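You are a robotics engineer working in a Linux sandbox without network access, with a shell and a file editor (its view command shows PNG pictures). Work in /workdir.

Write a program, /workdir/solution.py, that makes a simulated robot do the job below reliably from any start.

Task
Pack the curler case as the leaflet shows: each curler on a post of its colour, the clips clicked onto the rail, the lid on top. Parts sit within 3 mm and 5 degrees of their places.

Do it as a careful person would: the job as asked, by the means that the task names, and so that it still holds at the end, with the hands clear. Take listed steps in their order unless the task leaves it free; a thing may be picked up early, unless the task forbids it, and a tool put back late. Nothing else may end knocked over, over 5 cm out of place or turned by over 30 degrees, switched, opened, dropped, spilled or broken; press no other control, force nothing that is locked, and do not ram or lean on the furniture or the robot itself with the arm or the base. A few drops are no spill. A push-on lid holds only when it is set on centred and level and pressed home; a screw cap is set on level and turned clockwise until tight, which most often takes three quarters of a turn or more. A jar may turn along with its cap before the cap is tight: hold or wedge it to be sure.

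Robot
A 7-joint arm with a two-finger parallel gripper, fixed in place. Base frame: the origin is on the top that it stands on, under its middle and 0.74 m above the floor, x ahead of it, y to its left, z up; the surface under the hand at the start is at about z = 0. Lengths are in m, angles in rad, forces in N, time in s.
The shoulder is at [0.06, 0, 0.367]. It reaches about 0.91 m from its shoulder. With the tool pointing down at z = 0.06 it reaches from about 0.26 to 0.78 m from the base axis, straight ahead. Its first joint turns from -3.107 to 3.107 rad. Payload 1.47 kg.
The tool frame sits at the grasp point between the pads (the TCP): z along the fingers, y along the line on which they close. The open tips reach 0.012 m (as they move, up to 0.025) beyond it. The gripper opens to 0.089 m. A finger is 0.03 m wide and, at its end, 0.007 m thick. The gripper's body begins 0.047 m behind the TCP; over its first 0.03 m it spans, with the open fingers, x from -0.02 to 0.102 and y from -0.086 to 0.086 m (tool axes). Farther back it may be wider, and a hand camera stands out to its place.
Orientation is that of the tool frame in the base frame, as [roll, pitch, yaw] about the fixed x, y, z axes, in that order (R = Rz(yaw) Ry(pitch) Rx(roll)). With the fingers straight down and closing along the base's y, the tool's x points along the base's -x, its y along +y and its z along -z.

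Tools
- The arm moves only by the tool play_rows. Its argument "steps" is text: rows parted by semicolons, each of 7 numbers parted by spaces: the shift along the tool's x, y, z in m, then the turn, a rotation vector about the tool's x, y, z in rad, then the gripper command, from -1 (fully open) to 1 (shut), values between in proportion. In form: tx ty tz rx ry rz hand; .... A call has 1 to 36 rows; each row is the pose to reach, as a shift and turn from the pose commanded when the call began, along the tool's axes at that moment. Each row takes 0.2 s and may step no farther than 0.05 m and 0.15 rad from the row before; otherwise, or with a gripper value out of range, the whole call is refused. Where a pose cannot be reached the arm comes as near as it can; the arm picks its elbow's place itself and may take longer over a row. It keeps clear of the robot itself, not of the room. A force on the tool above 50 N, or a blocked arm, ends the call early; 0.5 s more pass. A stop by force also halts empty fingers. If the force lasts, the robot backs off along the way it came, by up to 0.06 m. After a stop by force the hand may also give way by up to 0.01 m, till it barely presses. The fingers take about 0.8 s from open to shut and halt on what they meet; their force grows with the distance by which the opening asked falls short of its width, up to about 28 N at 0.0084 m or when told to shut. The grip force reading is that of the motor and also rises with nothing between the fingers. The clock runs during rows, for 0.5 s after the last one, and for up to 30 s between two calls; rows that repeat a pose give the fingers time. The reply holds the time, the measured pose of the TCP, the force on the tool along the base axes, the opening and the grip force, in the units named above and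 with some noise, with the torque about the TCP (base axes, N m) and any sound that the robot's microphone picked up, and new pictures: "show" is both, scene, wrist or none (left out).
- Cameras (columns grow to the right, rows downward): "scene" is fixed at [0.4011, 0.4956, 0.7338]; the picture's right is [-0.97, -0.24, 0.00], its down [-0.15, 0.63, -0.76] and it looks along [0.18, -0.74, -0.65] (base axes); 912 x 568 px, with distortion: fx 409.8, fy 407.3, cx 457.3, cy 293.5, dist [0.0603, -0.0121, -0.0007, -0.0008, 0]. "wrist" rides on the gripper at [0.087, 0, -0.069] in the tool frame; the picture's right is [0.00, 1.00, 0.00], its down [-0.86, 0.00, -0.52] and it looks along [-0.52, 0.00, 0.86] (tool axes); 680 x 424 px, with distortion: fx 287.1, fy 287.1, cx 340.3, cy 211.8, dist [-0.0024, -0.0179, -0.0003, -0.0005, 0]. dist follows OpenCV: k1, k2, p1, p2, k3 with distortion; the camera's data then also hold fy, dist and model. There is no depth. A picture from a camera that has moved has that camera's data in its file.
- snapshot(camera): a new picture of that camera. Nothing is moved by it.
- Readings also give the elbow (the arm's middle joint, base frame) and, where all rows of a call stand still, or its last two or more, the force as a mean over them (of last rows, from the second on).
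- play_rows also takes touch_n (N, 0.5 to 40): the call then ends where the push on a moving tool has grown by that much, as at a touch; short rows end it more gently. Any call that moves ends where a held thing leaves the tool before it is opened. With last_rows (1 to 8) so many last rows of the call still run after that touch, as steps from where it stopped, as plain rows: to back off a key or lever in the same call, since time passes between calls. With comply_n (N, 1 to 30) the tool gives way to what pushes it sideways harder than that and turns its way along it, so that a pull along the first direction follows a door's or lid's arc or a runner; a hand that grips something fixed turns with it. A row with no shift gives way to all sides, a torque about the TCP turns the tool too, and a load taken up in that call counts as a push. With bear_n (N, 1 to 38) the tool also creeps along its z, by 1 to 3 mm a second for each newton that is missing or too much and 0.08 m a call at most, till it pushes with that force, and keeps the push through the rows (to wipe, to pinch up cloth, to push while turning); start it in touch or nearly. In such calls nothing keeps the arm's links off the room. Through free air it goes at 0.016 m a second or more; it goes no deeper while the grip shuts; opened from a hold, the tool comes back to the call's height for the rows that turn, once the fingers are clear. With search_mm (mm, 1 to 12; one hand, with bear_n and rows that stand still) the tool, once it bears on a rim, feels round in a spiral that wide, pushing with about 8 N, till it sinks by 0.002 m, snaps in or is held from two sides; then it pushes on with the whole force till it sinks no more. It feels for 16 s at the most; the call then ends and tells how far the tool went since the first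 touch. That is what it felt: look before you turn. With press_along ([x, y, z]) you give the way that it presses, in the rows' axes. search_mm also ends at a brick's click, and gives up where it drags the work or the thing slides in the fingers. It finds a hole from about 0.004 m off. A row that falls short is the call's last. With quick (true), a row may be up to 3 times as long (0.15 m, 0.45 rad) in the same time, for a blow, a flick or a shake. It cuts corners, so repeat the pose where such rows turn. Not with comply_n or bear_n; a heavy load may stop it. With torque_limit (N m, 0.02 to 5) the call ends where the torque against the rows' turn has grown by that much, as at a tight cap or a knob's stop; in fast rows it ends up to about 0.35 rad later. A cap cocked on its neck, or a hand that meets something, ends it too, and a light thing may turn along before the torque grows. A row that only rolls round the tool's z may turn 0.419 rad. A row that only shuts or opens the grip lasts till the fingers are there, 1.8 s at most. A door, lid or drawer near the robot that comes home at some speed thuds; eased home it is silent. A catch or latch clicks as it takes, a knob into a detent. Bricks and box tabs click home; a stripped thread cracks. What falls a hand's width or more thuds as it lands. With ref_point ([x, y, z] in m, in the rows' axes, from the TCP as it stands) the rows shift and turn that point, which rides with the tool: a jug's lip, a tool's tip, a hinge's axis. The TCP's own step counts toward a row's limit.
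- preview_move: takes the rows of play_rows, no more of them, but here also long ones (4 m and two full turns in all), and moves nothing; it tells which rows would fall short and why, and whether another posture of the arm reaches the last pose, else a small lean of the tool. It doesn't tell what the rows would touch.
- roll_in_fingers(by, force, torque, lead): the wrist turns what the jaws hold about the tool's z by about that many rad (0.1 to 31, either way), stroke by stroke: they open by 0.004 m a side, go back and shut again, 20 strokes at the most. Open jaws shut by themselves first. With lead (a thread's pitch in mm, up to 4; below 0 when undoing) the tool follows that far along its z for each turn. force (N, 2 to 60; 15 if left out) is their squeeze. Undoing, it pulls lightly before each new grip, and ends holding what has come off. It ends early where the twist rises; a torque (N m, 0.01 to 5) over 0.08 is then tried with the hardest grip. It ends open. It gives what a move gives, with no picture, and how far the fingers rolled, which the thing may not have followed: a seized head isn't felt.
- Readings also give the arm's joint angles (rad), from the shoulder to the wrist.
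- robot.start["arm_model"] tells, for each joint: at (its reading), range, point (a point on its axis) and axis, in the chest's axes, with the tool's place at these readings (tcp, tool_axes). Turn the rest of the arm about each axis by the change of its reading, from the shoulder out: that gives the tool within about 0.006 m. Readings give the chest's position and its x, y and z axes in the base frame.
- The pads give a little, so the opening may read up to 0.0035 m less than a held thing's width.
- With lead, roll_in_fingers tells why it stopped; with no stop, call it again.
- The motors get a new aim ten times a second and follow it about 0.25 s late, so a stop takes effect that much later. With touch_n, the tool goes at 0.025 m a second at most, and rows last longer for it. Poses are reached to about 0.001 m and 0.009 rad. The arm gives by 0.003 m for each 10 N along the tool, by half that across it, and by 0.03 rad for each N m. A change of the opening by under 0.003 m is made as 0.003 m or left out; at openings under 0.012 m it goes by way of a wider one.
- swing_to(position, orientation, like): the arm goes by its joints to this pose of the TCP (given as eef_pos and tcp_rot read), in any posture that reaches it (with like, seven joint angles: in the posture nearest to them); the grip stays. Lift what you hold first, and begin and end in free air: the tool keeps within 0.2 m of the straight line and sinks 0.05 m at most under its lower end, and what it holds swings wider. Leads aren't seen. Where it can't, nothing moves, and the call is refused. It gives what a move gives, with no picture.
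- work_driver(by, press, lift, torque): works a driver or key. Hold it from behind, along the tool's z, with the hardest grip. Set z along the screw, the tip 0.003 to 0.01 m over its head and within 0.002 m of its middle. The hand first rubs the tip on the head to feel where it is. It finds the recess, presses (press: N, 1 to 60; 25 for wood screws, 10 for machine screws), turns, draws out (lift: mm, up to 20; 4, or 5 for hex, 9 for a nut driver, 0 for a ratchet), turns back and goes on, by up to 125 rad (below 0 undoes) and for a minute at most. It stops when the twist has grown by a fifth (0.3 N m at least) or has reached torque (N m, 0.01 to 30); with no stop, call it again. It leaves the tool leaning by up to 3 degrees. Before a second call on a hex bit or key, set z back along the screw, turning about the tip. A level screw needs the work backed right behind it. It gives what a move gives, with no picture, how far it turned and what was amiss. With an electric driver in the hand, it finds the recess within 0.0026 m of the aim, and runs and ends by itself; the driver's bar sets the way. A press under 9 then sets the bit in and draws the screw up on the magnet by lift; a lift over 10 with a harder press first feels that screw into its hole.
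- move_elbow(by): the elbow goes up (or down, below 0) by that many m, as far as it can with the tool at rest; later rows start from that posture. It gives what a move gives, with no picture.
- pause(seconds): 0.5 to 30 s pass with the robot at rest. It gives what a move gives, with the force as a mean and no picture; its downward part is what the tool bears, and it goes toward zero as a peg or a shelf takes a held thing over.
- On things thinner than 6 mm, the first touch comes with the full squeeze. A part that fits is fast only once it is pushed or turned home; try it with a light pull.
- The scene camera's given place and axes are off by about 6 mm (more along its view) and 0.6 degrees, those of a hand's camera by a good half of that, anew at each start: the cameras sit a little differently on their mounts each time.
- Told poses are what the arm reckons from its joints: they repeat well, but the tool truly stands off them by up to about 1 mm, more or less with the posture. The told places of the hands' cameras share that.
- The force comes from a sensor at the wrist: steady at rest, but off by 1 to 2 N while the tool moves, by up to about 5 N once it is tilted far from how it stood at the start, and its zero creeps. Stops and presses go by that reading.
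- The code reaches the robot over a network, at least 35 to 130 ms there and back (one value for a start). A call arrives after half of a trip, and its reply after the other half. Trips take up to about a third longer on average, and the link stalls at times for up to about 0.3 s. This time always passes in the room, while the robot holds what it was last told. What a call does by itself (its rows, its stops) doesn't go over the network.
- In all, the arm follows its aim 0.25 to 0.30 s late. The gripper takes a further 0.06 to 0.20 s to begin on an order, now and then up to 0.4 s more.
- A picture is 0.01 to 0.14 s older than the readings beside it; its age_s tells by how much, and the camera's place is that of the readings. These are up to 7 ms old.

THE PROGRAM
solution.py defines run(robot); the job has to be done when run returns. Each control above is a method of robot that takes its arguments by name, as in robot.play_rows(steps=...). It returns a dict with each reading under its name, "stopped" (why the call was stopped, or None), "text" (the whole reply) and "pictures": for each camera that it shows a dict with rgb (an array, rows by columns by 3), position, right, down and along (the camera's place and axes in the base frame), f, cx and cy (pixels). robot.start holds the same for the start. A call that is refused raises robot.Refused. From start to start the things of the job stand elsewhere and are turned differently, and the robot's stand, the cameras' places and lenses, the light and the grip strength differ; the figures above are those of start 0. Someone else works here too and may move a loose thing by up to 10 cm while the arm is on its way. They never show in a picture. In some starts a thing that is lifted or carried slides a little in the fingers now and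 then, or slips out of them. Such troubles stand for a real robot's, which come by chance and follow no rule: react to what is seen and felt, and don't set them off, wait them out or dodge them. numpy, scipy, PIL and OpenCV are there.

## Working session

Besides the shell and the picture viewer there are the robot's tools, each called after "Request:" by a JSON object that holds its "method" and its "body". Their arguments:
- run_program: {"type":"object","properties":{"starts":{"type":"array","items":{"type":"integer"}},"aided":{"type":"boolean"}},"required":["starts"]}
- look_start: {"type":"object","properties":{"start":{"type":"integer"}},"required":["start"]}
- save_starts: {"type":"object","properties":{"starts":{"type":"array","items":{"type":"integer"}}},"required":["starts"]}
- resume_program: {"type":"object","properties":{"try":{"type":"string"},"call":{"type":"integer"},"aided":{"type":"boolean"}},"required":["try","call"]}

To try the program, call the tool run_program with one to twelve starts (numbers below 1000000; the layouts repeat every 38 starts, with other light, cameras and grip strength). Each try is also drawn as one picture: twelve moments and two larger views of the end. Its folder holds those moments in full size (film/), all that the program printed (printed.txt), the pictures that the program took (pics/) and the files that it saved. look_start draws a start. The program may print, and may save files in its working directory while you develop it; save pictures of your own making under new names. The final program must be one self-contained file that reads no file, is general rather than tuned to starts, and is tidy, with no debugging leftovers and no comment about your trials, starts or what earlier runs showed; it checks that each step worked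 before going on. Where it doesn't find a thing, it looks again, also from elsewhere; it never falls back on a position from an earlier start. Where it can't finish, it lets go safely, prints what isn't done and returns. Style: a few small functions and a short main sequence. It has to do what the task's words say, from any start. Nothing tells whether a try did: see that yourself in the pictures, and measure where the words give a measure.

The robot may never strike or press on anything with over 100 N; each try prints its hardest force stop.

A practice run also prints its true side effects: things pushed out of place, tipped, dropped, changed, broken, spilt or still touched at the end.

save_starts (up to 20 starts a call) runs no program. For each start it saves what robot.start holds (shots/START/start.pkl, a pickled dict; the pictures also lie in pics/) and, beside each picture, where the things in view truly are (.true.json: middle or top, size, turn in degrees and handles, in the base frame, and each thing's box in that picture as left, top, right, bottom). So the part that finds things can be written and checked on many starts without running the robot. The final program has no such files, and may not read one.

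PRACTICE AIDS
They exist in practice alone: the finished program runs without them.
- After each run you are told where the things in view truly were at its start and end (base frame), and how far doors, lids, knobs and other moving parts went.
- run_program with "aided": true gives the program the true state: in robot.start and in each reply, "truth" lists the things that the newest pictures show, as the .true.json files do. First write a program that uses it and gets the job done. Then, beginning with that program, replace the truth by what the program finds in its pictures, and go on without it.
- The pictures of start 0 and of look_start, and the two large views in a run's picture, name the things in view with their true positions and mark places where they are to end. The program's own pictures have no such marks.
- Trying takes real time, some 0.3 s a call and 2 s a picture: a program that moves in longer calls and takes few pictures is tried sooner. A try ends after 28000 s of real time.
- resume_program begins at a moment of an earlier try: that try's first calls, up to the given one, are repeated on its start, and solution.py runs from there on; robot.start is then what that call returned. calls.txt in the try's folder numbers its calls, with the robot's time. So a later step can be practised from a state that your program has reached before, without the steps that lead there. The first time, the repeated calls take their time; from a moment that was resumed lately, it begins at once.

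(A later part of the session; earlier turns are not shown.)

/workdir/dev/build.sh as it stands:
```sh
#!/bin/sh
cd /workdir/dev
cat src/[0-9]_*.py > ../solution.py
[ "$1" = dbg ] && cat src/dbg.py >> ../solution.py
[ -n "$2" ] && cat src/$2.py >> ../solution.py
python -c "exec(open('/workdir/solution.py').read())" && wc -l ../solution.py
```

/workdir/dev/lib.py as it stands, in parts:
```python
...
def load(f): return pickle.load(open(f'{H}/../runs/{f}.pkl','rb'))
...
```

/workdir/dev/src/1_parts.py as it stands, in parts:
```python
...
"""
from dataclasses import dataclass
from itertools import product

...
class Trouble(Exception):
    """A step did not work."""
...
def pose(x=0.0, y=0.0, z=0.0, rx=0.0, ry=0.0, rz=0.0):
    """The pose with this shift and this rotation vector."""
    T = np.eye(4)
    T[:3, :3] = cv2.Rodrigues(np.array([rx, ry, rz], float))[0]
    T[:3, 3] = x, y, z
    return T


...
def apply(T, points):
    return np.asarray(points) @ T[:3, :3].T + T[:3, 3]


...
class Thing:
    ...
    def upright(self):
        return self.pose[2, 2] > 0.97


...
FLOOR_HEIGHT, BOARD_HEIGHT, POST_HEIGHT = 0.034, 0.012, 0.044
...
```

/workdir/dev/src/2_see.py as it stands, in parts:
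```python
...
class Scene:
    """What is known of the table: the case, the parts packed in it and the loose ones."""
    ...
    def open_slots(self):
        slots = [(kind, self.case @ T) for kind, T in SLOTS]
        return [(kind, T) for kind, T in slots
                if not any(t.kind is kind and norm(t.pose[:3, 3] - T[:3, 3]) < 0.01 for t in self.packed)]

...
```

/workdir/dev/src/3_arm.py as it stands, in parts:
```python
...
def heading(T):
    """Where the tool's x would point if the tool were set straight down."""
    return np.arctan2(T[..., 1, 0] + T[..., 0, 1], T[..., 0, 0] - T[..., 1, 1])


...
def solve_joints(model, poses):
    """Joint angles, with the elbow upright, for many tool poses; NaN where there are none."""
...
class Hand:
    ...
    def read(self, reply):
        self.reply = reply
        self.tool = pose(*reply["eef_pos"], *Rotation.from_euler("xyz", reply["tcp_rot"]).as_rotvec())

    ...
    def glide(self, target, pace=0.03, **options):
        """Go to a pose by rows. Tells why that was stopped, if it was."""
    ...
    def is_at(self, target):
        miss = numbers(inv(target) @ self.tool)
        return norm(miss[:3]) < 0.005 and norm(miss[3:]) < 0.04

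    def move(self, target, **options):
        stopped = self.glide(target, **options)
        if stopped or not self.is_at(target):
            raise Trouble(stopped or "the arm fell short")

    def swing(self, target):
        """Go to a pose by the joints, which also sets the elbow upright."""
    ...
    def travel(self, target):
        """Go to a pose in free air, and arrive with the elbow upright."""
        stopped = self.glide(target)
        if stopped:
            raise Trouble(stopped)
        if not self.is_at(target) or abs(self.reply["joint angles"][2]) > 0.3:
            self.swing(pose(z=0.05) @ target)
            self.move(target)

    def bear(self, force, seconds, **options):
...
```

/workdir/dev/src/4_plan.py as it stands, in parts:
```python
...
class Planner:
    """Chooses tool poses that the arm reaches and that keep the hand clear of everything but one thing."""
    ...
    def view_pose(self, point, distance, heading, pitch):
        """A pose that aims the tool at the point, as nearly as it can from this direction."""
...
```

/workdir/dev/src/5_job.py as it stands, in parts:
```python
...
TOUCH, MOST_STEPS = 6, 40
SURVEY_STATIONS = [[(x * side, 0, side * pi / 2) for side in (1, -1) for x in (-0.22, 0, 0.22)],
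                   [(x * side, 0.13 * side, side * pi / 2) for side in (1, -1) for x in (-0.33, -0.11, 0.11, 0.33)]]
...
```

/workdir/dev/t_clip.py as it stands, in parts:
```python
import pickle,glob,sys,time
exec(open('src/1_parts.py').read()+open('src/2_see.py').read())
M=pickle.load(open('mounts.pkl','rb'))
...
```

```bash
cd /workdir; cat dev/src/2_see.py
```

```text
# ---------------------------------------------------------------- seeing

FINE_STEPS = 0.002, 0.001, 0.0005, 0.00025


class View:
    """A picture of the hand's camera, sorted into the parts' colours."""

    def __init__(self, picture, mount):
        self.K = np.array([[picture["f"], 0, picture["cx"]],
                           [0, picture.get("fy", picture["f"]), picture["cy"]], [0, 0, 1]])
        self.told = np.eye(4)
        self.told[:3] = np.c_[picture["right"], picture["down"], picture["along"], picture["position"]]
        self.remount(mount)
        rgb = cv2.undistort(np.ascontiguousarray(picture["rgb"]), self.K, np.array(picture.get("dist", [0.0] * 5)))
        rgb = cv2.GaussianBlur(rgb.astype(np.float32), (0, 0), 0.8)
        hue = cv2.cvtColor(rgb / 255, cv2.COLOR_RGB2HSV)[..., 0]
        value, self.paleness = rgb.max(2), rgb.min(2)
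        saturation = (value - self.paleness) / (value + 15)
        self.strength = {name: ((hue > low) & (hue < high) & (value > 30)) * saturation / least
                         for name, (low, high, least) in HUES.items()}
        self.masks = {name: strength > 1 for name, strength in self.strength.items()}
        self.masks["pink"] = binary_fill_holes(self.masks["pink"])      # takes in the clips' steel pins
        self.white = (saturation < 0.2) & (value > 185)
        coloured = cv2.dilate(np.uint8(np.any(list(self.masks.values()), axis=0)), np.ones((3, 3))) > 0
        self.hidden = coloured | self.white | (value < 48)              # where something else may be in front
        self.size = np.array(hue.shape[::-1])

    def remount(self, mount):
        self.camera = self.told @ mount
        self.matrix = self.K @ inv(self.camera)[:3]

    def project(self, points):
        p = np.asarray(points) @ self.matrix[:, :3].T + self.matrix[:, 3]
        return p[..., :2] / np.maximum(p[..., 2:], 0.01)

    def at_height(self, pixels, z):
        rays = np.insert(np.array(pixels, float), 2, 1, axis=-1) @ (self.camera[:3, :3] @ inv(self.K)).T
        return self.camera[:3, 3] + rays * (z - self.camera[2, 3]) / np.minimum(rays[..., 2:], -0.05)

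    def outline(self, bodies, grow=0):
        """The pixels that these convex bodies cover."""
        canvas = np.zeros(self.size[::-1], np.uint8)
        for body in bodies:
            cv2.fillConvexPoly(canvas, cv2.convexHull(self.project(body).round().astype(np.int32)), 1)
        return cv2.dilate(canvas, np.ones((2 * grow + 1,) * 2)) > 0


def blobs(mask, least):
    """Middles of the mask's patches."""
    _, _, stats, middles = cv2.connectedComponentsWithStats(mask.astype(np.uint8))
    return middles[1:][stats[1:, 4] >= least]


def spot_case(view):
    """The case's rough pose from the pattern of coloured rings round its posts, or None."""
    seen = {name: view.at_height(blobs(view.strength[name] > 0.65, 8), FLOOR_HEIGHT + BOARD_HEIGHT)
            for name in RING_RADII}
    best, most = None, 6
    for orange, purple in product(seen["orange"], seen["purple"]):
        across, middle = purple - orange, (purple + orange) / 2
        if abs(norm(across) - 0.096) < 0.014 and len(seen["teal"]):
            for _, post in POSTS[:3]:
                case = pose(*middle, rz=np.arctan2(-across[0], across[1])) @ pose(-post[0, 3])
                errors = np.array([norm(seen[kind.colour] - (case @ T)[:3, 3], axis=1).min() for kind, T in POSTS])
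                votes = np.clip(1 - (errors / 0.02) ** 2, 0, 1).sum()
                if votes > most:
                    best, most = case, votes
    return best


def find_ring(view, colour, T):
    """The pixel in the middle of the ring near pose T, from its edge on the bright floor; or None."""
    step, half, radius = 0.00025, 100, RING_RADII[colour]
    to_world = T @ np.array([[step, 0, -half * step], [0, step, -half * step], [0, 0, 0], [0, 0, 1]])
    paleness, strength = (cv2.warpPerspective(layer, view.matrix @ to_world, (2 * half,) * 2,
                                              flags=cv2.INTER_LINEAR | cv2.WARP_INVERSE_MAP)
                          for layer in (view.paleness, view.strength[colour]))
    coloured = cv2.dilate(np.uint8(strength > 0.65), np.ones((11, 11)))
    slopes = np.gradient(cv2.GaussianBlur(paleness, (0, 0), 2))
    offsets = np.mgrid[-60:61, -60:61] + 1e-6
    distance = np.hypot(*offsets)
    circle = np.exp(-(distance - radius / step) ** 2)
    edge = sum(cv2.filter2D(slope * coloured, -1, offset / distance * circle / circle.sum())
               for slope, offset in zip(slopes, offsets))
    _, peak, _, centre = cv2.minMaxLoc(edge)
    return view.project((to_world @ np.r_[centre, 1])[:3]) if peak > 2 else None


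def calibrate(views, case):
    """The camera's true mount and the case's pose, such that the rings agree in all views."""
    def unpack(x):
        return pose(*x[:6]), case @ pose(*x[6:9], rz=x[9])

    def misfit(x):
        mount, moved = unpack(x)
        for view in views:
            view.remount(mount)
        errors = [view.project((moved @ T)[:3, 3]) - pixel for view, T, pixel in rings]
        return np.r_[np.ravel(errors), x[:3] / 0.004, x[3:6] / 0.004]

    x = np.zeros(10)
    for _ in range(2):
        rings = [(view, T, find_ring(view, kind.colour, unpack(x)[1] @ T)) for view in views for kind, T in POSTS]
        rings = [ring for ring in rings if ring[2] is not None]
        if len(rings) < 3 * len(views):
            raise Trouble("too few of the case's rings are seen")
        x = least_squares(misfit, x, loss="soft_l1", x_scale=0.001).x
    if np.median(abs(misfit(x))) > 1.5:
        raise Trouble("the views of the case disagree")
    return unpack(x)


class Match:
    """Tells how well a thing of one colour explains the views."""

    def __init__(self, colour, views, known=(), screens=()):
        """known: convex bodies of that colour which are accounted for; screens: bodies that may hide a thing."""
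        self.votes, self.cap_votes = {}, {}
        for view in views:
            self.votes[view] = np.where(view.hidden | view.outline(screens), 0.0, -1.0)
            self.votes[view][view.masks[colour] & ~view.outline(known, 3)] = 1
            self.cap_votes[view] = view.white * 1.0 - view.masks[colour]

    def tally(self, thing):
        """Pixels for it less pixels against it, pixels against it, and all pixels that it covers."""
        kind, corners, votes = thing.kind, thing.coloured, [[]]
        for view in self.votes:
            uv = view.project(corners)
            low = np.clip(uv.min(0), 0, view.size).astype(int)
            high = np.clip(uv.max(0) + 2, 0, view.size).astype(int)
            if (high <= low).any():
                continue
            canvas = np.zeros((high - low)[::-1], np.uint8)
            for piece in np.split(np.int32((uv - low) * 16), np.cumsum([len(p) for p in kind.pieces])[:-1]):
                cv2.fillConvexPoly(canvas, cv2.convexHull(piece), 1, shift=4)
            if kind.cap is not None and thing.pose[:3, 2] @ (view.camera[:3, 3] - corners[-1]) > 0:
                cv2.fillConvexPoly(canvas, np.int32((view.project(apply(thing.pose, kind.cap)) - low) * 16), 2, shift=4)
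            window = slice(low[1], high[1]), slice(low[0], high[0])
            votes += [self.votes[view][window][canvas == 1], self.cap_votes[view][window][canvas == 2]]
        votes = np.concatenate(votes)
        return votes.sum(), (votes < 0).sum(), len(votes)

    def score(self, thing):
        return self.tally(thing)[0]

    def fits(self, thing):
        net, against, area = self.tally(thing)
        return net > max(0.3 * area, 2.5 * against, 150)

    def refine(self, thing, freedoms, steps, frame=np.eye(4)):
        """Climb to the best pose nearby. Freedoms: 0 to 2 shift, 3 to 5 turn, along the frame's axes."""
        best, lever = self.score(thing), 0.35 * norm(np.ptp(thing.coloured, axis=0))
        for step in steps:
            for _ in range(8):
                before = best
                for i, sign in product(freedoms, (1, -1)):
                    pivot = pose(*(thing.middle - frame[:3, 3])) @ frame
                    change = pose(*np.eye(6)[i] * sign * (step if i < 3 else step / lever))
                    trial = thing.moved(pivot @ change @ inv(pivot))
                    score = self.score(trial)
                    if score > best:
                        thing, best = trial, score
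                if best == before:
                    break
        return thing

    def explain(self, kinds, view, pixel, board_z):
        """The likeliest thing at this pixel: one that rests on the board, unless another is clearly better."""
        def best(kind, rest, heights, freedoms):
            guesses = []
            for yaw, height in product(np.arange(12) * pi / 6, heights):
                thing = laid(kind, pose(rz=yaw) @ rest, board_z + height)
                guesses.append(thing.moved(pose(*(view.at_height(pixel, thing.middle[2]) - thing.middle))))
            guesses = [self.refine(g, freedoms, (0.006, 0.003)) for g in sorted(guesses, key=self.score)[-3:]]
            return self.refine(max(guesses, key=self.score), freedoms, (0.0015, 0.0007))

        options = []
        for kind in kinds:
            for rest in kind.rests:
                resting = best(kind, rest, [0], (0, 1, 5))
                propped = best(kind, rest, np.arange(-BOARD_HEIGHT, 0.1, 0.015), range(6))
                options += [(self.score(resting) * (1.05 if resting.upright else 1), resting),
                            (self.score(propped) * 0.88, propped)]
        return max(options, key=lambda option: option[0])[1]

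    def thickest_patch(self, case, margin):
        """Half the width, the view and the pixel of the thickest patch near the board that is not accounted for."""
        patches = [(0, None, None)]
        for view, votes in self.votes.items():
            pixels = np.argwhere(votes > 0)[:, ::-1]
            points = view.at_height(pixels, case[2, 3])
            depth = apply(inv(view.camera), points)[:, 2]
            size = cv2.distanceTransform(np.uint8(votes > 0), cv2.DIST_L2, 3)[votes > 0]
            size *= near_board(case, points, margin) & (size * depth / view.K[0, 0] > 0.004)
            if size.any():
                patches.append((size.max(), view, pixels[size.argmax()]))
        return max(patches, key=lambda patch: patch[0])

    def account_for(self, view, covered):
        self.votes[view][covered & (self.votes[view] > 0)] = 0


class Scene:
    """What is known of the table: the case, the parts packed in it and the loose ones."""

    def __init__(self, case):
        self.case, self.packed, self.loose, self.just_surveyed = case, [], [], False
        self.board_z, self.yaw = case[2, 3] - FLOOR_HEIGHT, np.arctan2(case[1, 0], case[0, 0])

    def open_slots(self):
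        slots = [(kind, self.case @ T) for kind, T in SLOTS]
        return [(kind, T) for kind, T in slots
                if not any(t.kind is kind and norm(t.pose[:3, 3] - T[:3, 3]) < 0.01 for t in self.packed)]

    def missing(self, kind):
        return sum(k is kind for k, _ in SLOTS) - sum(thing.kind is kind for thing in self.packed + self.loose)

    def match(self, colour, views, but=None, screens=None):
        others = [thing for thing in self.packed + self.loose if thing is not but]
        known = [thing.coloured for thing in others if thing.kind.colour == colour]
        known += [apply(self.case @ T, disc(RING_RADII[colour], 0)) for kind, T in POSTS if kind.colour == colour]
        if screens is None:
            screens = [apply(self.case, body) for body in CASE_BODIES] + [t.body for t in others if t.kind is LID]
        return Match(colour, views, known, screens)

    def scan(self, views):
        """Add the parts that these views show to the loose ones."""
        for colour in HUES:
            match = self.match(colour, views)
            for _ in range(10):
                kinds = [kind for kind in KINDS if kind.colour == colour and self.missing(kind) > 0]
                size, view, pixel = match.thickest_patch(self.case, 0.07)
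                if not (kinds and size):
                    break
                thing = match.explain(kinds, view, pixel, self.board_z)
                if match.fits(thing) and near_board(self.case, thing.middle, 0.06):
                    self.loose.append(thing)
                    for each in views:
                        match.account_for(each, each.outline([thing.coloured], 3))
                match.account_for(view, np.hypot(*(np.indices(view.size[::-1]).T - pixel[::-1]).T) < 2 * size)

    def recheck(self, thing, view):
        """The loose thing as this view shows it; it and its neighbours must be where they were."""
        match = self.match(thing.kind.colour, [view], but=thing)
        round_from_above = thing.upright and thing.kind.cap is not None
        seen = match.refine(thing, (0, 1) if round_from_above else (0, 1, 5), FINE_STEPS)
        shift, turn = norm(seen.middle - thing.middle), norm(numbers(seen.pose @ inv(thing.pose))[3:])
        if not match.fits(seen) or shift > 0.006 or turn > 0.2:
            raise Trouble(f"the {thing.kind.name} is no longer where it was")
        for colour in HUES if not self.just_surveyed else ():
            size, _, pixel = self.match(colour, [view]).thickest_patch(self.case, 0)
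            if size and norm(view.at_height(pixel, thing.middle[2]) - thing.middle) < 0.13:
                raise Trouble(f"something {colour} has turned up near the {thing.kind.name}")
        return seen

    def confirm(self, things, views):
        """Strike those off the packed things that the views do not show in their places."""
        for thing in things:
            match = self.match(thing.kind.colour, views, but=thing)
            seen = match.refine(thing, (0, 1, 2) if len(views) > 1 else (0, 1), FINE_STEPS)
            if not match.fits(seen) or norm(seen.middle - thing.middle) > 0.003:
                self.packed.remove(thing)
                raise Trouble(f"a {thing.kind.name} is not in its place")
```

```bash
cd /workdir; cat dev/src/4_plan.py dev/src/5_job.py dev/src/dbg.py
```

```text
# ---------------------------------------------------------------- planning

@dataclass
class Move:
    cost: float
    thing: Thing
    start: np.ndarray       # its pose, turned to suit the grip
    grip: Grip
    goal: np.ndarray


def columns(bodies):
    """The faces of convex bodies that are filled up from below."""
    return [np.unique(ConvexHull(np.r_[body, body * (1, 1, 0) - (0, 0, 1)]).equations.round(6), axis=0) for body in bodies]


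def clearance(poses, points, obstacles):
    """For each pose, how near these points of it come to the obstacles."""
    placed = (np.array(poses) @ np.insert(points, 3, 1, axis=1).T).transpose(1, 0, 2).reshape(4, -1)
    return np.min([(faces @ placed).max(0) for faces in obstacles], axis=0).reshape(len(poses), -1).min(1)


class Planner:
    """Chooses tool poses that the arm reaches and that keep the hand clear of everything but one thing."""

    def __init__(self, hand, scene, but=None):
        self.model, self.scene = hand.model, scene
        on_board = [apply(scene.case, body) for body in CASE_BODIES]
        on_board += [solid for thing in scene.packed + scene.loose if thing is not but for solid in thing.solids]
        self.on_board = columns(on_board)
        self.obstacles = self.on_board + columns([apply(scene.case, body) for body in SURROUNDINGS] + STAND)
        self.travel_z = max(scene.board_z + 0.1, *(body[:, 2].max() for body in on_board)) + 0.02

    def above(self, T, points):
        """This pose, raised till these points of it pass over everything."""
        return pose(z=max(0, self.travel_z - apply(T, points)[:, 2].min())) @ T

    def costs(self, poses, opening, held=np.empty((0, 3))):
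        """The cost of bringing the tool down to each pose from above; inf where that cannot be done."""
        poses, points = np.array(poses), hand_points(opening)
        costs = np.full(len(poses), np.inf)
        good = (poses[:, 2, 2] < -0.4) & (abs(poses[:, 2, 1]) < 0.3)
        if good.any():
            room = clearance(poses[good], points, self.obstacles)
            costs[good] = np.where(room > 0.001, 2 * np.exp(-room / 0.004) + 10 * abs(poses[good, 2, 1]), np.inf)
            good = np.isfinite(costs)
        if good.any():
            high = [self.above(T, np.r_[points, held]) for T in poses[good]]
            costs[good] += strain(self.model, [*poses[good], *high]).reshape(2, -1).max(0)
        return costs

    def grip_costs(self, kind, grips, poses):
        """For each grip and pose of a part, the least cost over the part's like turns, and the pose so turned."""
        turns = np.array([pose(rz=2 * pi * i / kind.symmetry) for i in range(kind.symmetry)])
        turned = np.reshape(poses, (-1, 1, 4, 4)) @ turns
        costs = np.reshape([self.costs(turned.reshape(-1, 4, 4) @ grip.tool, grip.width + JAW_ROOM,
                                       apply(inv(grip.tool), kind.body)) + grip.cost / 2 for grip in grips],
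                           (len(grips), len(poses), len(turns)))
        return costs.min(2), turned[np.arange(len(poses)), costs.argmin(2)]

    def best_move(self, thing, grips, goals, later=0.0):
        """The cheapest way to take the thing to one of the goals, each with some later cost; or None."""
        picks, starts = self.grip_costs(thing.kind, grips, [thing.pose])
        usable = np.flatnonzero(np.isfinite(picks))
        if not (len(usable) and len(goals)):
            return None
        places, ends = self.grip_costs(thing.kind, [grips[i] for i in usable], goals)
        costs = picks[usable] + places + later
        i, j = np.unravel_index(costs.argmin(), costs.shape)
        move = Move(costs[i, j], thing, starts[usable[i], 0], grips[usable[i]], ends[i, j])
        return move if np.isfinite(move.cost) else None

    def free_places(self, kind, rests, yaws, shun):
        """Poses of a part on the roomiest spots of the board, away from the things to shun."""
        spots = box(np.linspace(-0.31, 0.31, 32), np.linspace(-0.125, 0.125, 11), [-FLOOR_HEIGHT])
        room, spots, places = (BOARD_HALF - abs(spots[:, :2])).min(1), apply(self.scene.case, spots), []
        room = np.minimum(room, clearance([pose(*spot) for spot in spots], [(0, 0, 0)], self.on_board))
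        for thing in shun:
            room[norm(spots - thing.middle, axis=1) < 0.13] = 0
        while room.max() > max(0.033, kind.body[:, 1].max() + 0.012):
            spot = spots[room.argmax()]
            room[norm(spots - spot, axis=1) < 0.075] = 0
            things = [laid(kind, pose(rz=yaw) @ rest, spot[2]) for rest, yaw in product(rests, yaws)]
            places += [pose(*(spot - thing.middle)[:2]) @ thing.pose for thing in things]
        return [T for T in places if clearance([T], kind.body, self.on_board) > 0.008]

    def clear_away(self, thing, shun=()):
        """A way to stand the thing on a free spot or, failing that, to lay it where it can be stood up from."""
        kind, yaws = thing.kind, self.scene.yaw + np.arange(16) * pi / 8
        standing = self.free_places(kind, [pose()], yaws[:max(1, 16 // kind.symmetry)], shun)
        lying = self.free_places(kind, [T for T in kind.rests if abs(T[2, 2]) < 0.5], yaws, shun)
        move = self.best_move(thing, kind.grips, standing)
        if move or not (standing and lying):
            return move
        stand = self.grip_costs(kind, kind.grips, standing)[0].min(1, keepdims=True)
        return self.best_move(thing, kind.grips, lying, (self.grip_costs(kind, kind.grips, lying)[0] + stand).min(0))

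    def view_pose(self, point, distance, heading, pitch):
        """A pose that aims the tool at the point, as nearly as it can from this direction."""
        changes = box(np.arange(-6, 7) * pi / 6, radians([0, -12, 12, -24, 24]), [0])
        poses = [pose(*point, rz=heading + turn) @ DOWN @ pose(ry=pitch + tip) @ pose(z=-distance) for turn, tip, _ in changes]
        costs = self.costs(poses, WIDE_OPEN) + abs(changes) @ (2, 3, 0)
        if not np.isfinite(costs.min()):
            raise Trouble("no view of that place is in reach")
        return self.above(poses[costs.argmin()], hand_points(WIDE_OPEN))


def choose_move(hand, scene, kind, slot):
    """Pack a part if one can be packed; else move one that has fallen, is awkward to reach or is in the way."""
    strayed = [t for t in scene.loose if (abs(apply(inv(scene.case), t.middle)[:2]) < TRAY_HALF).all()]
    things = strayed or [thing for thing in scene.loose if thing.kind is kind]
    if not things:
        raise Trouble(f"no {kind.name} is to be seen")
    grips = [grip for grip in kind.grips if grip.packs]
    moves = [Planner(hand, scene, t).best_move(t, grips, [slot]) for t in things if t.kind is kind and t.upright]
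    if any(moves):
        return min(filter(None, moves), key=lambda move: move.cost)
    others = sorted(set(scene.loose) - set(things), key=lambda t: norm(t.body - things[0].middle, axis=1).min())
    for thing in things + others[:4]:
        move = Planner(hand, scene, thing).clear_away(thing, things if thing in others else ())
        if move:
            return move
    raise Trouble(f"the {things[0].kind.name} cannot be gripped where it lies")


# ---------------------------------------------------------------- the job

TOUCH, MOST_STEPS = 6, 40
SURVEY_STATIONS = [[(x * side, 0, side * pi / 2) for side in (1, -1) for x in (-0.22, 0, 0.22)],
                   [(x * side, 0.13 * side, side * pi / 2) for side in (1, -1) for x in (-0.33, -0.11, 0.11, 0.33)]]


def look_at(hand, scene, point, distance, yaw, pitch=0.0):
    hand.travel(Planner(hand, scene).view_pose(point, distance, yaw, pitch))
    return hand.look()


def look_round(hand, scene, point, distance=0.12, pitches=(0.0,)):
    """Close views of a point from three sides."""
    bearing = split(pose(*point))[0]
    turns = np.array([-1.75, 0, 1.75]) * (-1 if split(hand.aim)[3] > 0 else 1)
    return [look_at(hand, scene, point, distance, bearing + turn, pitch if turn else -pitch)
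            for turn, pitch in product(turns, pitches)]


def find_case(hand):
    """Sweep the table for the case, then measure its pose and the camera's mount from close by."""
    hand.glide(pose(z=max(0, 0.38 - hand.tool[2, 3])) @ hand.aim)
    for distance, bearing in product((0.40, 0.52, 0.32), (0, -0.7, 0.7, -1.4, 1.4)):
        hand.swing(join(bearing, distance, 0, 0) @ pose(ry=0.4))
        case = spot_case(hand.look())
        if case is not None:
            try:
                views = look_round(hand, Scene(case), apply(case, (-0.018, 0, 0)), 0.135, (0.0, 0.42))
                hand.mount, case = calibrate(views, case)
                return Scene(case)
            except Trouble:
                hand.glide(pose(z=0.2) @ hand.aim)
    raise Trouble("the case is not to be seen")


def survey(hand, scene):
    """Map the loose parts afresh, and look closely at any that has fallen or moved."""
    hand.set_jaws(WIDE_OPEN)
    before, views = scene.loose, []
    for stations in SURVEY_STATIONS:
        views += [look_at(hand, scene, apply(scene.case, (x, y, -FLOOR_HEIGHT)), 0.25, scene.yaw + turn, 0.2)
                  for x, y, turn in stations]
        scene.loose = []
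        scene.scan(views)
        if not any(scene.missing(kind) for kind in KINDS):
            break
    for thing in list(scene.loose):
        if not thing.upright or before and min(norm(old.middle - thing.middle) for old in before) > 0.005:
            views = look_round(hand, scene, thing.middle)
            scene.loose.remove(thing)
            scene.scan(views)
    scene.just_surveyed = True


def backed_off(T, height):
    """The tool's pose so much higher, on a line that keeps a part between the jaws."""
    way = np.array([0, 0, 1]) - T[2, 1] * T[:3, 1]
    return pose(*way * height / way[2]) @ T


def pick_up(hand, scene, planner, move):
    """Come down on the thing, checking on the way that it is still there, and grip it. Gives its pose in the hand."""
    thing, grip, to_start = move.thing, move.grip, inv(move.thing.pose) @ move.start
    points = hand_points(grip.width + JAW_ROOM)
    hand.set_jaws(grip.width + JAW_ROOM)
    hand.travel(planner.above(move.start @ grip.tool, points))
    over = thing.body[:, 2].max() + 0.01 - apply(move.start @ grip.tool, points)[:, 2].min()
    for _ in range(2):
        seen = scene.recheck(thing, hand.look())
        pick = seen.pose @ to_start @ grip.tool
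        hand.move(backed_off(pick, over), touch_n=TOUCH)
    hand.move(pick, touch_n=TOUCH)
    hand.set_jaws(0)
    if abs(hand.reply["finger_gap"] - grip.width) > 0.004:
        hand.set_jaws(grip.width + JAW_ROOM)
        raise Trouble(f"the jaws did not close on the {thing.kind.name} as they should")
    centred = numbers(inv(hand.tool) @ pick) * (1, 0, 1, 0, 1, 0)
    return pose(*centred) @ inv(grip.tool)


def check_hold(hand, scene, thing, held):
    """The thing's pose in the hand, allowing for any slide that a picture shows."""
    view, expected = hand.look(), Thing(thing.kind, hand.tool @ held)
    match = scene.match(thing.kind.colour, [view], but=thing, screens=[expected.coloured])
    seen = expected
    for freedoms, frame in (((2,), np.eye(4)), ((0, 2, 4), hand.tool)):
        slid = match.refine(seen, freedoms, FINE_STEPS, frame)
        if match.score(slid) > 1.03 * match.score(seen):
            seen = slid
    if not match.fits(seen):
        raise Trouble(f"the {thing.kind.name} is askew in the jaws")
    return inv(hand.tool) @ seen.pose


def click_home(hand):
    """Press a clip ever harder till it snaps."""
    for force in (15, 22, 28, 33, 38):
        hand.bear(force, 1.2)
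        if "snap" in hand.reply["text"] or "click" in hand.reply["text"]:
            return
    raise Trouble("the clip did not click")


def seat(hand, kind, held, goal):
    """Ease the held part into its place in the case, feeling for it if it catches."""
    def short():
        if not hand.holding:
            raise Trouble(f"the {kind.name} slipped from the jaws")
        return (hand.tool @ held)[2, 3] - goal[2, 3]

    seconds = 2 + kind.entry / 0.016
    hand.bear(9, seconds)
    if short() > 0.004:
        hand.bear(9, 1, search_mm=5)
        hand.bear(9, seconds)
    if short() > 0.007:
        raise Trouble(f"the {kind.name} does not go in")
    if kind is CLIP:
        click_home(hand)
    if kind is LID:
        hand.bear(20, 1.6)


def let_go(hand, planner):
    """Take the load off, open the jaws and rise clear."""
    if hand.holding:
        hand.bear(1, 1.2, comply_n=1.5)
        hand.set_jaws(hand.reply["finger_gap"] + JAW_ROOM)
    hand.glide(backed_off(hand.aim, 0.03), pace=0.01)
    hand.glide(planner.above(hand.aim, hand_points(hand.opening)))


def carry_out(hand, scene, move, packing):
    """Take a thing to its goal. If that fails while it is held, put it back where it came from."""
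    def over(T):
        return planner.above(T, np.r_[hand_points(move.grip.width), apply(held, kind.body)])

    def lower(goal, height):
        hand.travel(over(goal @ inv(held)))
        hand.glide(pose(z=height) @ goal @ inv(held), touch_n=TOUCH)

    planner, kind = Planner(hand, scene, move.thing), move.thing.kind
    try:
        held = pick_up(hand, scene, planner, move)
        hand.move(over(hand.aim), pace=0.015)
        hand.travel(over(move.goal @ inv(held)))
        held = check_hold(hand, scene, move.thing, held)
        lower(move.goal, kind.entry if packing else 0.005)
        if packing:
            seat(hand, kind, held, move.goal)
        else:
            hand.bear(3, 1.6)
    except Trouble:
        if hand.holding:
            hand.bear(1, 1.2)
            hand.glide(over(hand.aim), pace=0.015)
            lower(move.start, 0.005)
            hand.bear(3, 1.6)
        raise
    finally:
        scene.loose.remove(move.thing)
        let_go(hand, planner)


def take_step(hand, scene):
    """Make one move toward filling the next open slot, and check it."""
    kind, slot = scene.open_slots()[0]
    if kind is LID:
        scene.confirm(list(scene.packed), look_round(hand, scene, scene.case[:3, 3], 0.18))
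    move = choose_move(hand, scene, kind, slot)
    packing = norm(move.goal[:3, 3] - slot[:3, 3]) < 0.001
    carry_out(hand, scene, move, packing)
    scene.just_surveyed = False
    placed = Thing(move.thing.kind, move.goal)
    if packing:
        scene.packed.append(placed)
        scene.confirm([placed], look_round(hand, scene, placed.middle) if kind is LID else [hand.look()])
    else:
        views = look_round(hand, scene, placed.middle)
        scene.scan(views)


def pack(hand, scene):
    """Fill the slots in their order. After any trouble, look at everything afresh."""
    stale = True
    for _ in range(MOST_STEPS):
        try:
            if stale:
                survey(hand, scene)
            stale = False
            take_step(hand, scene)
        except Trouble as trouble:
            print(f"Looking again: {trouble}")
            stale = True
        if not scene.open_slots():
            return


def run(robot):
    hand = Hand(robot)
    try:
        scene = find_case(hand)
    except Trouble as trouble:
        print(f"Nothing is packed: {trouble}")
        return
    pack(hand, scene)
    left = [kind.name for kind, _ in scene.open_slots()]
    print("Not packed: " + ", ".join(left) if left else "The case is packed.")


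# ======== debug wrapper
import pickle, time, traceback, sys
np.set_printoptions(suppress=True, linewidth=200)
_L = None; _truth = [None]; _n = [0]; _calls = [0]
def log(*a):
    global _L
    if _L is None: _L = open('log.txt', 'w')
    print(*a, file=_L, flush=True)
def _kind(n): return PURPLE if 'purple' in n else TEAL if 'teal' in n else ORANGE if 'orange' in n else CLIP if 'clip' in n else LID if 'lid' in n else None
def _centre(t):
    b = t.kind.body; return apply(t.pose, (b.min(0) + b.max(0)) / 2)
def _desc(t):
    T = t.pose; c = _centre(t)
    s = '%-6s %s tilt %.1f yaw %.1f' % (t.kind.name[:6], (c * 1000).round(1), np.degrees(np.arccos(np.clip(T[2, 2], -1, 1))), np.degrees(np.arctan2(T[1, 0], T[0, 0]) if abs(T[2, 2]) > .9 else np.arctan2(T[1, 2], T[0, 2])))
    tr = [x for x in _truth[0] or [] if _kind(x['name']) is t.kind]
    if tr:
        x = min(tr, key=lambda x: norm(c - x['centre']))
        s += '  ERR %s true tilt %s yaw %s' % (((c - x['centre']) * 1000).round(1), x['tilt'], x['yaw'])
    return s
def _patch(owner, name, after):
    g = globals(); f = g[name] if owner is None else getattr(owner, name)
    def w(*a, **k):
        t0 = time.process_time()
        try: r = f(*a, **k)
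        except Trouble as e:
            log('!!', name, 'Trouble:', e); raise
        after(r, time.process_time() - t0, *a, **k); return r
    if owner is None: g[name] = w
    else: setattr(owner, name, w)
def _look(self):
    r = self.robot.snapshot(camera="wrist"); _truth[0] = r.get('truth'); _n[0] += 1; _calls[0] += 1
    log('  look', _n[0]); v = View(r["pictures"]["wrist"], self.mount); v.n = _n[0]; return v
Hand.look = _look
_STD = ('time', 'eef_pos', 'tcp_rot', 'ft_force', 'moment', 'finger_gap', 'grasp_force', 'joint angles', 'elbow', 'chest position', 'chest axes')
def _call(r, dt, h, control, **k):
    _calls[0] += 1; R = h.reply; st = k.pop('steps', None)
    extra = [l for l in R['text'].split('\n') if l.split(':')[0] not in _STD and not l.startswith('joints allow')]
    log('    c%d t%.0f' % (_calls[0], R['time']), 'swing' if st is None else 'r%d' % (st.count(';') + 1), {a: b for a, b in k.items() if a.endswith(('_n', 'mm'))} or '', (np.array(R['eef_pos']) * 1000).round(1), 'F', R['ft_force'], 'gap', R['finger_gap'], 'j', np.round(R['joint angles'][2:], 2), ' | '.join(extra))
_patch(Hand, 'call', _call)
_patch(None, 'calibrate', lambda r, dt, *a: log('CAL mount', (numbers(r[0]) * 1000).round(2).tolist(), 'case', (numbers(r[1]) * 1000).round(2).tolist()))
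_patch(Scene, 'scan', lambda r, dt, s, v: log('SCAN %.0fs views' % dt, [x.n for x in v], 'missing', [s.missing(k) for k in KINDS], ''.join('\n      ' + _desc(t) for t in s.loose)))
_patch(Scene, 'recheck', lambda r, dt, s, t, v: log('  RECHECK', _desc(r), 'shift %.1f' % (1000 * norm(r.middle - t.middle))))
def _conf(r, dt, s, things, views):
    for t in things:
        m = s.match(t.kind.colour, views, but=t); f = m.refine(t, (0, 1, 2) if len(views) > 1 else (0, 1), FINE_STEPS); n, a, ar = m.tally(f)
        log('  CONFIRM', _desc(t), 'seen', ((f.middle - t.middle) * 1000).round(1), 'q %.2f/%.2f' % (n / ar, a / ar))
_patch(Scene, 'confirm', _conf)
def _mv(m, dt, h, s, k, slot):
    d = lambda T: '%s hd %.0f p %.0f r %.0f' % ((T[:3, 3] * 1000).round(0), np.degrees(heading(T)), np.degrees(np.arcsin(T[2, 0])), np.degrees(np.arcsin(T[2, 1])))
    log('MOVE %.0fs #%d cost %.2f w %.0f' % (dt, len(s.packed), m.cost, m.grip.width * 1000), _desc(m.thing), '\n    ', d(m.start @ m.grip.tool), '->', d(m.goal @ m.grip.tool), 'pack' if norm(m.goal[:3, 3] - slot[:3, 3]) < .001 else 'STAND' if m.goal[2, 2] > .9 else 'LAY')
_patch(None, 'choose_move', _mv)
_patch(None, 'check_hold', lambda r, dt, h, s, t, held: log('  HOLD', _desc(Thing(t.kind, h.tool @ r)), 'slide', (numbers(inv(held) @ r) * 1000).round(1)))
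_patch(None, 'seat', lambda r, dt, h, k, held, goal: log('  SEAT off', (numbers(inv(goal) @ h.tool @ held) * 1000).round(1)))
for _f in ('pick_up', 'take_step', 'survey', 'click_home'): _patch(None, _f, lambda *a, **k: None)
```

```bash
cd /workdir; head -50 runs/010_start2/log.txt | cut -c1-230; ls runs; ls runs/010_start2 | head
```

```text
    c1 t1 r4  [396.1 239.1 379.8] F [-0.1, 0.0, 0.1] gap 0.0889 j [-0.12  2.12 -0.03  1.24 -2.5 ] mean force: [-0.14, -0.04, 0.18]
    c2 t5 swing  [460.1  -0.1 367.2] F [0.2, -1.0, -0.3] gap 0.0889 j [ 0.02  2.57  0.01  0.72 -0.01] 
  look 1
    c4 t10 r21  [ 488.7 -181.7  180.1] F [-0.2, 0.0, 0.0] gap 0.0889 j [-0.    2.24  0.    0.69  1.74] mean force: [-0.08, 0.03, -0.16]
  look 2
    c6 t12 r6  [ 519.4 -135.7  169.2] F [0.0, 0.7, 0.5] gap 0.0889 j [-0.05  2.02 -0.44  0.97  2.31] mean force: [-0.13, 0.71, 0.22]
  look 3
    c8 t17 r19  [ 488.8 -182.5  180.9] F [0.1, 0.1, 0.1] gap 0.0889 j [ 0.19  2.24 -0.06  0.7   0.04] mean force: [-0.08, 0.05, 0.1]
  look 4
    c10 t19 r6  [ 539.4 -203.3  168.8] F [-0.4, 0.8, 0.1] gap 0.0889 j [ 0.16  1.49 -0.09  1.38  0.06] mean force: [-0.47, 0.82, 0.3]
  look 5
    c12 t23 r18  [ 489.4 -182.3  180.5] F [-0.1, 0.3, -0.1] gap 0.0889 j [ 0.51  2.24 -0.18  0.7  -1.62] mean force: [0.0, 0.08, -0.08]
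    c13 t25 swing  [ 488.9 -182.6  231. ] F [0.1, -0.1, -0.2] gap 0.0889 j [ 0.02  2.2  -0.    0.83 -1.75] 
    c14 t26 r4  [ 489.5 -181.9  181. ] F [-0.1, 0.0, 0.3] gap 0.0889 j [ 0.02  2.24 -0.    0.69 -1.74] mean force: [0.0, -0.06, 0.01]
  look 6
    c16 t28 r6  [ 477.1 -235.8  169.5] F [0.0, -0.4, -0.2] gap 0.0889 j [ 0.06  2.03  0.44  0.96 -2.32] mean force: [-0.15, -0.34, -0.23]
  look 7
CAL mount [-2.23, 0.21, -3.05, 0.31, -0.97, -0.21] case [473.49, -170.08, 46.17, 0.0, 0.0, 2361.14]
    c18 t30 r1  [ 477.1 -235.7  169.6] F [0.0, -0.2, -0.3] gap 0.0889 j [ 0.06  2.03  0.44  0.96 -2.32] mean force: [-0.01, -0.35, -0.27]
    c19 t35 r22  [ 601.2 -274.7  227.7] F [-0.4, 0.1, 0.1] gap 0.0889 j [-0.44  1.44  0.29  1.18  0.48] 
    c20 t38 r13  [ 664.7 -288.9  257.1] F [0.0, 0.6, 0.1] gap 0.0889 j [-0.67  0.91  0.35  1.44  1.79] mean force: [-0.01, 0.62, 0.17]
    c21 t40 swing  [ 664.9 -290.1  307.8] F [0.2, 0.6, 0.0] gap 0.0889 j [ 0.    0.7  -0.18  1.59  1.97] 
    c22 t41 r4  [ 664.6 -289.1  256.5] F [-0.2, 0.0, 0.1] gap 0.0889 j [-0.01  0.92 -0.18  1.41  2.01] mean force: [0.15, 0.17, -0.17]
  look 8
    c24 t44 r10  [ 508.9 -133.9  256.1] F [0.1, 0.3, 0.3] gap 0.0889 j [ 0.02  2.05 -0.2   1.05  2.25] mean force: [-0.25, 0.61, 0.33]
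  look 9
    c26 t47 r10  [352.1  20.1 256.8] F [0.2, 0.5, 0.2] gap 0.0889 j [ 0.23  2.62 -0.04  1.07  2.5 ] mean force: [-0.19, 0.71, 0.15]
  look 10
    c28 t52 r22  [306.  -32.3 257. ] F [0.3, 0.0, 0.1] gap 0.0889 j [-0.42  2.88 -0.28  1.03  0.25] 
    c29 t55 r12  [282.6 -50.7 256.5] F [0.1, -0.2, 0.0] gap 0.0889 j [-0.7   2.97 -0.53  1.15 -0.68] mean force: [-0.1, -0.49, -0.05]
!! call Trouble: the robot refused a move: it found no way there; nothing moved
!! survey Trouble: the robot refused a move: it found no way there; nothing moved
    c30 t56 r1  [282.6 -50.7 256.6] F [0.0, -0.5, 0.0] gap 0.0889 j [-0.7   2.97 -0.53  1.15 -0.68] mean force: [0.02, -0.41, -0.08]
    c31 t61 r22  [ 601.5 -231.3  257. ] F [-0.2, 0.2, -0.2] gap 0.0889 j [-0.81  1.57  0.35  1.16  1.17] 
    c32 t63 r7  [ 664.7 -288.8  257.2] F [-0.2, -0.1, 0.2] gap 0.0889 j [-0.8   0.89  0.47  1.47  1.74] mean force: [0.06, 0.25, 0.35]
    c33 t65 swing  [ 664.6 -290.4  307.3] F [0.0, 0.4, 0.0] gap 0.0889 j [ 0.    0.73 -0.19  1.57  1.98] 
    c34 t66 r4  [ 664.4 -288.6  257. ] F [0.1, 0.4, 0.2] gap 0.0889 j [-0.    0.92 -0.18  1.41  2.  ] mean force: [0.22, 0.25, -0.2]
  look 11
    c36 t69 r10  [ 508.6 -134.3  257.3] F [0.0, 0.5, 0.2] gap 0.0889 j [ 0.03  2.05 -0.19  1.05  2.24] mean force: [-0.22, 0.72, 0.18]
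  look 12
    c38 t72 r10  [352.6  20.1 257.9] F [0.1, 0.4, 0.2] gap 0.0889 j [ 0.24  2.61 -0.03  1.08  2.48] mean force: [-0.4, 0.45, 0.14]
  look 13
    c40 t77 r22  [306.5 -31.9 257.7] F [0.3, 0.0, 0.1] gap 0.0889 j [-0.42  2.88 -0.27  1.03  0.25] 
    c41 t80 r12  [282.2 -50.2 257.4] F [0.2, -0.2, -0.3] gap 0.0889 j [-0.7   2.97 -0.54  1.15 -0.67] mean force: [-0.03, -0.5, -0.12]
!! call Trouble: the robot refused a move: it found no way there; nothing moved
!! survey Trouble: the robot refused a move: it found no way there; nothing moved
    c42 t81 r1  [282.2 -50.2 257.5] F [-0.1, -0.3, -0.2] gap 0.0889 j [-0.7   2.97 -0.54  1.15 -0.67] mean force: [0.07, -0.43, -0.09]
    c43 t86 r22  [ 601.2 -231.3  257.1] F [0.0, 0.1, 0.0] gap 0.0889 j [-0.82  1.58  0.35  1.15  1.17] 
    c44 t88 r7  [ 665.  -289.4  257.9] F [0.1, 0.5, 0.1] gap 0.0889 j [-0.8   0.88  0.48  1.48  1.74] mean force: [0.22, 0.53, 0.28]
    c45 t90 swing  [ 664.5 -289.3  306.8] F [0.1, 0.4, -0.5] gap 0.0889 j [-0.    0.72 -0.18  1.58  1.98] 
003_start0
004_start1
005_start1
006_start1
007_start2
007_start3
007_start4
007_start5
008_start5
009_start12
009_start2
009_start37
009_start5
009_start6
009_start9
010_start2
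010_start4
calls.txt
film
film.png
log.txt
pics
printed.txt
solution.py
```

View /workdir/start0/pics/000_scene.png

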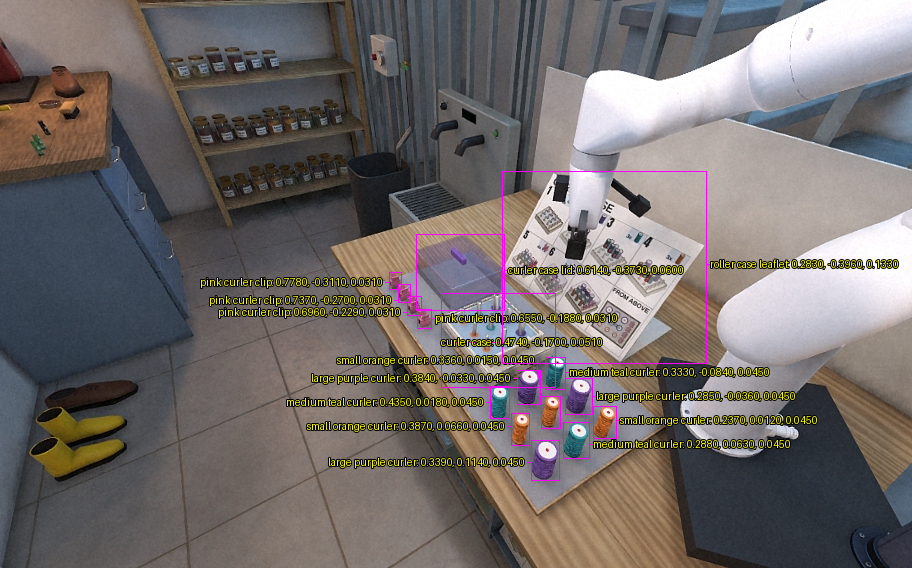

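```bash
cd /workdir/dev; cat lib.py; cat > t_a.py <<'E'
from lib import *
import pickle
s=pickle.load(open('../shots/2/start.pkl','rb'))
m=s['arm_model']; print(m['range'])
case=pose(.4735,-.170,.0462,rz=2.361)
class H: model=m
sc=Scene(case)
for st in SURVEY_STATIONS:
  for x,y,turn in st:
    T=Planner(H,sc).view_pose(apply(case,(x,y,-FLOOR_HEIGHT)),.25,sc.yaw+turn,.2)
    print(np.round([x,y,turn],2),T[:3,3].round(3),np.degrees(heading(T)).round(),solve_joints(m,[T,pose(z=.05)@T]).round(2).tolist())
E
python t_a.py
```

```text
import pickle,glob,sys,time,os
H=os.path.dirname(os.path.abspath(__file__))
exec(''.join(open(f).read() for f in sorted(glob.glob(H+'/src/[0-9]_*.py'))))
np.set_printoptions(suppress=True,linewidth=170)
def load(f): return pickle.load(open(f'{H}/../runs/{f}.pkl','rb'))
def kind(n): return PURPLE if 'purple' in n else TEAL if 'teal' in n else ORANGE if 'orange' in n else CLIP if 'clip' in n else LID if 'lid' in n else None
def desc(t):
    T=t.pose; c=(t.body.min(0)+t.body.max(0))/2
    return '%-6s %s tilt %3.0f yaw %4.0f low %.4f'%(t.kind.name[:6],(c*1000).round(1),np.degrees(np.arccos(np.clip(T[2,2],-1,1))),np.degrees(np.arctan2(T[1,0],T[0,0]) if abs(T[2,2])>.9 else np.arctan2(T[1,2],T[0,2])),t.body[:,2].min())
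def draw(v,pic,things):
    im=cv2.undistort(np.ascontiguousarray(pic["rgb"]), v.K, np.array(pic['dist']))[...,::-1].copy()
    for t in things:
        for p in t.kind.pieces+([t.kind.cap] if t.kind.cap is not None else []):
            cv2.polylines(im,[cv2.convexHull(np.int32(v.project(apply(t.pose,p))*16))],True,(0,255,255),1,cv2.LINE_AA,4)
    return im
def mont(ims,n):
    ims=list(ims)
    while len(ims)%n: ims.append(ims[0]*0)
    cv2.imwrite(H+'/m.png',np.vstack([np.hstack(ims[i:i+n]) for i in range(0,len(ims),n)]))
[[-3.05433, 3.05433], [-2.02458, 2.05949], [-3.05433, 3.05433], [-0.05236, 3.15905], [-3.05433, 3.05433], [-1.65806, 3.10669], [-3.05433, 3.05433]]
[-0.22  0.    1.57] [ 0.665 -0.29   0.257] -135.0 [[-0.38, 0.89, 0.0, 0.91, -0.19, 1.42, 2.01], [-0.38, 0.92, 0.0, 0.72, -0.18, 1.58, 1.98]]
[0.   0.   1.57] [ 0.508 -0.135  0.257] -135.0 [[-0.22, 0.15, 0.0, 2.05, -0.19, 1.05, 2.24], [-0.21, 0.09, 0.0, 1.97, -0.18, 1.19, 2.21]]
[0.22 0.   1.57] [0.352 0.02  0.257] -135.0 [[0.15, -0.39, 0.0, 2.61, -0.13, 1.08, 2.58], [0.16, -0.46, 0.0, 2.52, -0.12, 1.25, 2.56]]
[ 0.22  0.   -1.57] [ 0.282 -0.05   0.257] 45.0 [[-0.39, -0.96, 0.0, 2.99, 0.21, 1.04, -1.28], [-0.4, -1.01, 0.0, 2.87, 0.2, 1.21, -1.25]]
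[ 0.    0.   -1.57] [ 0.439 -0.205  0.257] 45.0 [[-0.58, -0.06, 0.0, 2.34, 0.26, 0.84, -1.54], [-0.59, -0.13, 0.0, 2.27, 0.24, 0.98, -1.5]]
[-0.22  0.   -1.57] [ 0.595 -0.36   0.257] 45.0 [[-0.66, 0.64, 0.0, 1.35, 0.22, 1.13, -1.54], [-0.66, 0.61, 0.0, 1.26, 0.21, 1.25, -1.51]]
[-0.33  0.13  1.57] [ 0.629 -0.447  0.257] -105.0 [[-0.61, 1.04, 0.0, 0.68, -0.19, 1.35, 1.26], [nan, nan, nan, nan, nan, nan, nan]]
[-0.11  0.13  1.57] [ 0.495 -0.304  0.257] -135.0 [[-0.54, 0.31, 0.0, 1.85, -0.23, 1.04, 1.93], [-0.53, 0.26, 0.0, 1.78, -0.21, 1.17, 1.91]]
[0.11 0.13 1.57] [ 0.339 -0.15   0.257] -135.0 [[-0.38, -0.37, 0.0, 2.62, -0.22, 0.99, 2.1], [-0.37, -0.45, 0.0, 2.52, -0.2, 1.15, 2.07]]
[0.33 0.13 1.57] [0.218 0.041 0.242] -135.0 [[0.44, -0.68, 0.0, 2.86, -0.14, 1.36, 2.85], [0.45, -0.75, 0.0, 2.75, -0.13, 1.54, 2.83]]
[ 0.33 -0.13 -1.57] [0.296 0.119 0.257] 45.0 [[0.42, -0.87, 0.0, 2.98, 0.1, 0.84, -0.43], [0.41, -0.93, 0.0, 2.86, 0.09, 1.03, -0.41]]
[ 0.11 -0.13 -1.57] [ 0.452 -0.036  0.257] 45.0 [[-0.16, -0.23, 0.0, 2.54, 0.24, 0.73, -1.12], [-0.17, -0.32, 0.0, 2.46, 0.21, 0.89, -1.08]]
[-0.11 -0.13 -1.57] [ 0.608 -0.19   0.257] 45.0 [[-0.39, 0.38, 0.0, 1.78, 0.23, 0.92, -1.32], [-0.4, 0.33, 0.0, 1.7, 0.21, 1.05, -1.29]]
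[-0.33 -0.13 -1.57] [ 0.703 -0.336  0.242] 15.0 [[-0.55, 0.79, 0.0, 1.25, 0.4, 0.86, -1.04], [-0.56, 0.74, 0.0, 1.18, 0.36, 0.96, -1.0]]
```

```bash
cd /workdir/dev; python - <<'E'
import re
p='src/3_arm.py'; s=open(p).read()
s=s.replace('''        """Go to a pose in free air, and arrive with the elbow upright."""
        stopped = self.glide(target)
        if stopped:
            raise Trouble(stopped)
        if not self.is_at(target) or abs(self.reply["joint angles"][2]) > 0.3:
            self.swing(pose(z=0.05) @ target)
            self.move(target)
''','''        """Go to a pose in free air, and arrive with the elbow upright if that can be done."""
        stopped = self.glide(target)
        if stopped:
            raise Trouble(stopped)
        if not self.is_at(target) or abs(self.reply["joint angles"][2]) > 0.35:
            with suppress(Trouble):
                self.swing(pose(z=0.04) @ target)
            self.move(target)
''')
open(p,'w').write(s)
p='src/1_parts.py'; s=open(p).read()
s=s.replace("from dataclasses import dataclass\n","from contextlib import suppress\nfrom dataclasses import dataclass\n")
open(p,'w').write(s)
p='src/5_job.py'; s=open(p).read()
s=s.replace("TOUCH, MOST_STEPS = 6, 40","TOUCH, PATIENCE = 6, 3")
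s=s.replace('''    stale = True
    for _ in range(MOST_STEPS):
        try:
''','''    stale, most_packed, attempts = True, 0, 0
    while scene.open_slots() and attempts < PATIENCE:
        try:
''')
s=s.replace('''        if not scene.open_slots():
            return
''','''        attempts = 0 if len(scene.packed) > most_packed else attempts + 1
        most_packed = max(most_packed, len(scene.packed))
''')
open(p,'w').write(s)
E
./build.sh dbg
```

```text
1005 ../solution.py
```

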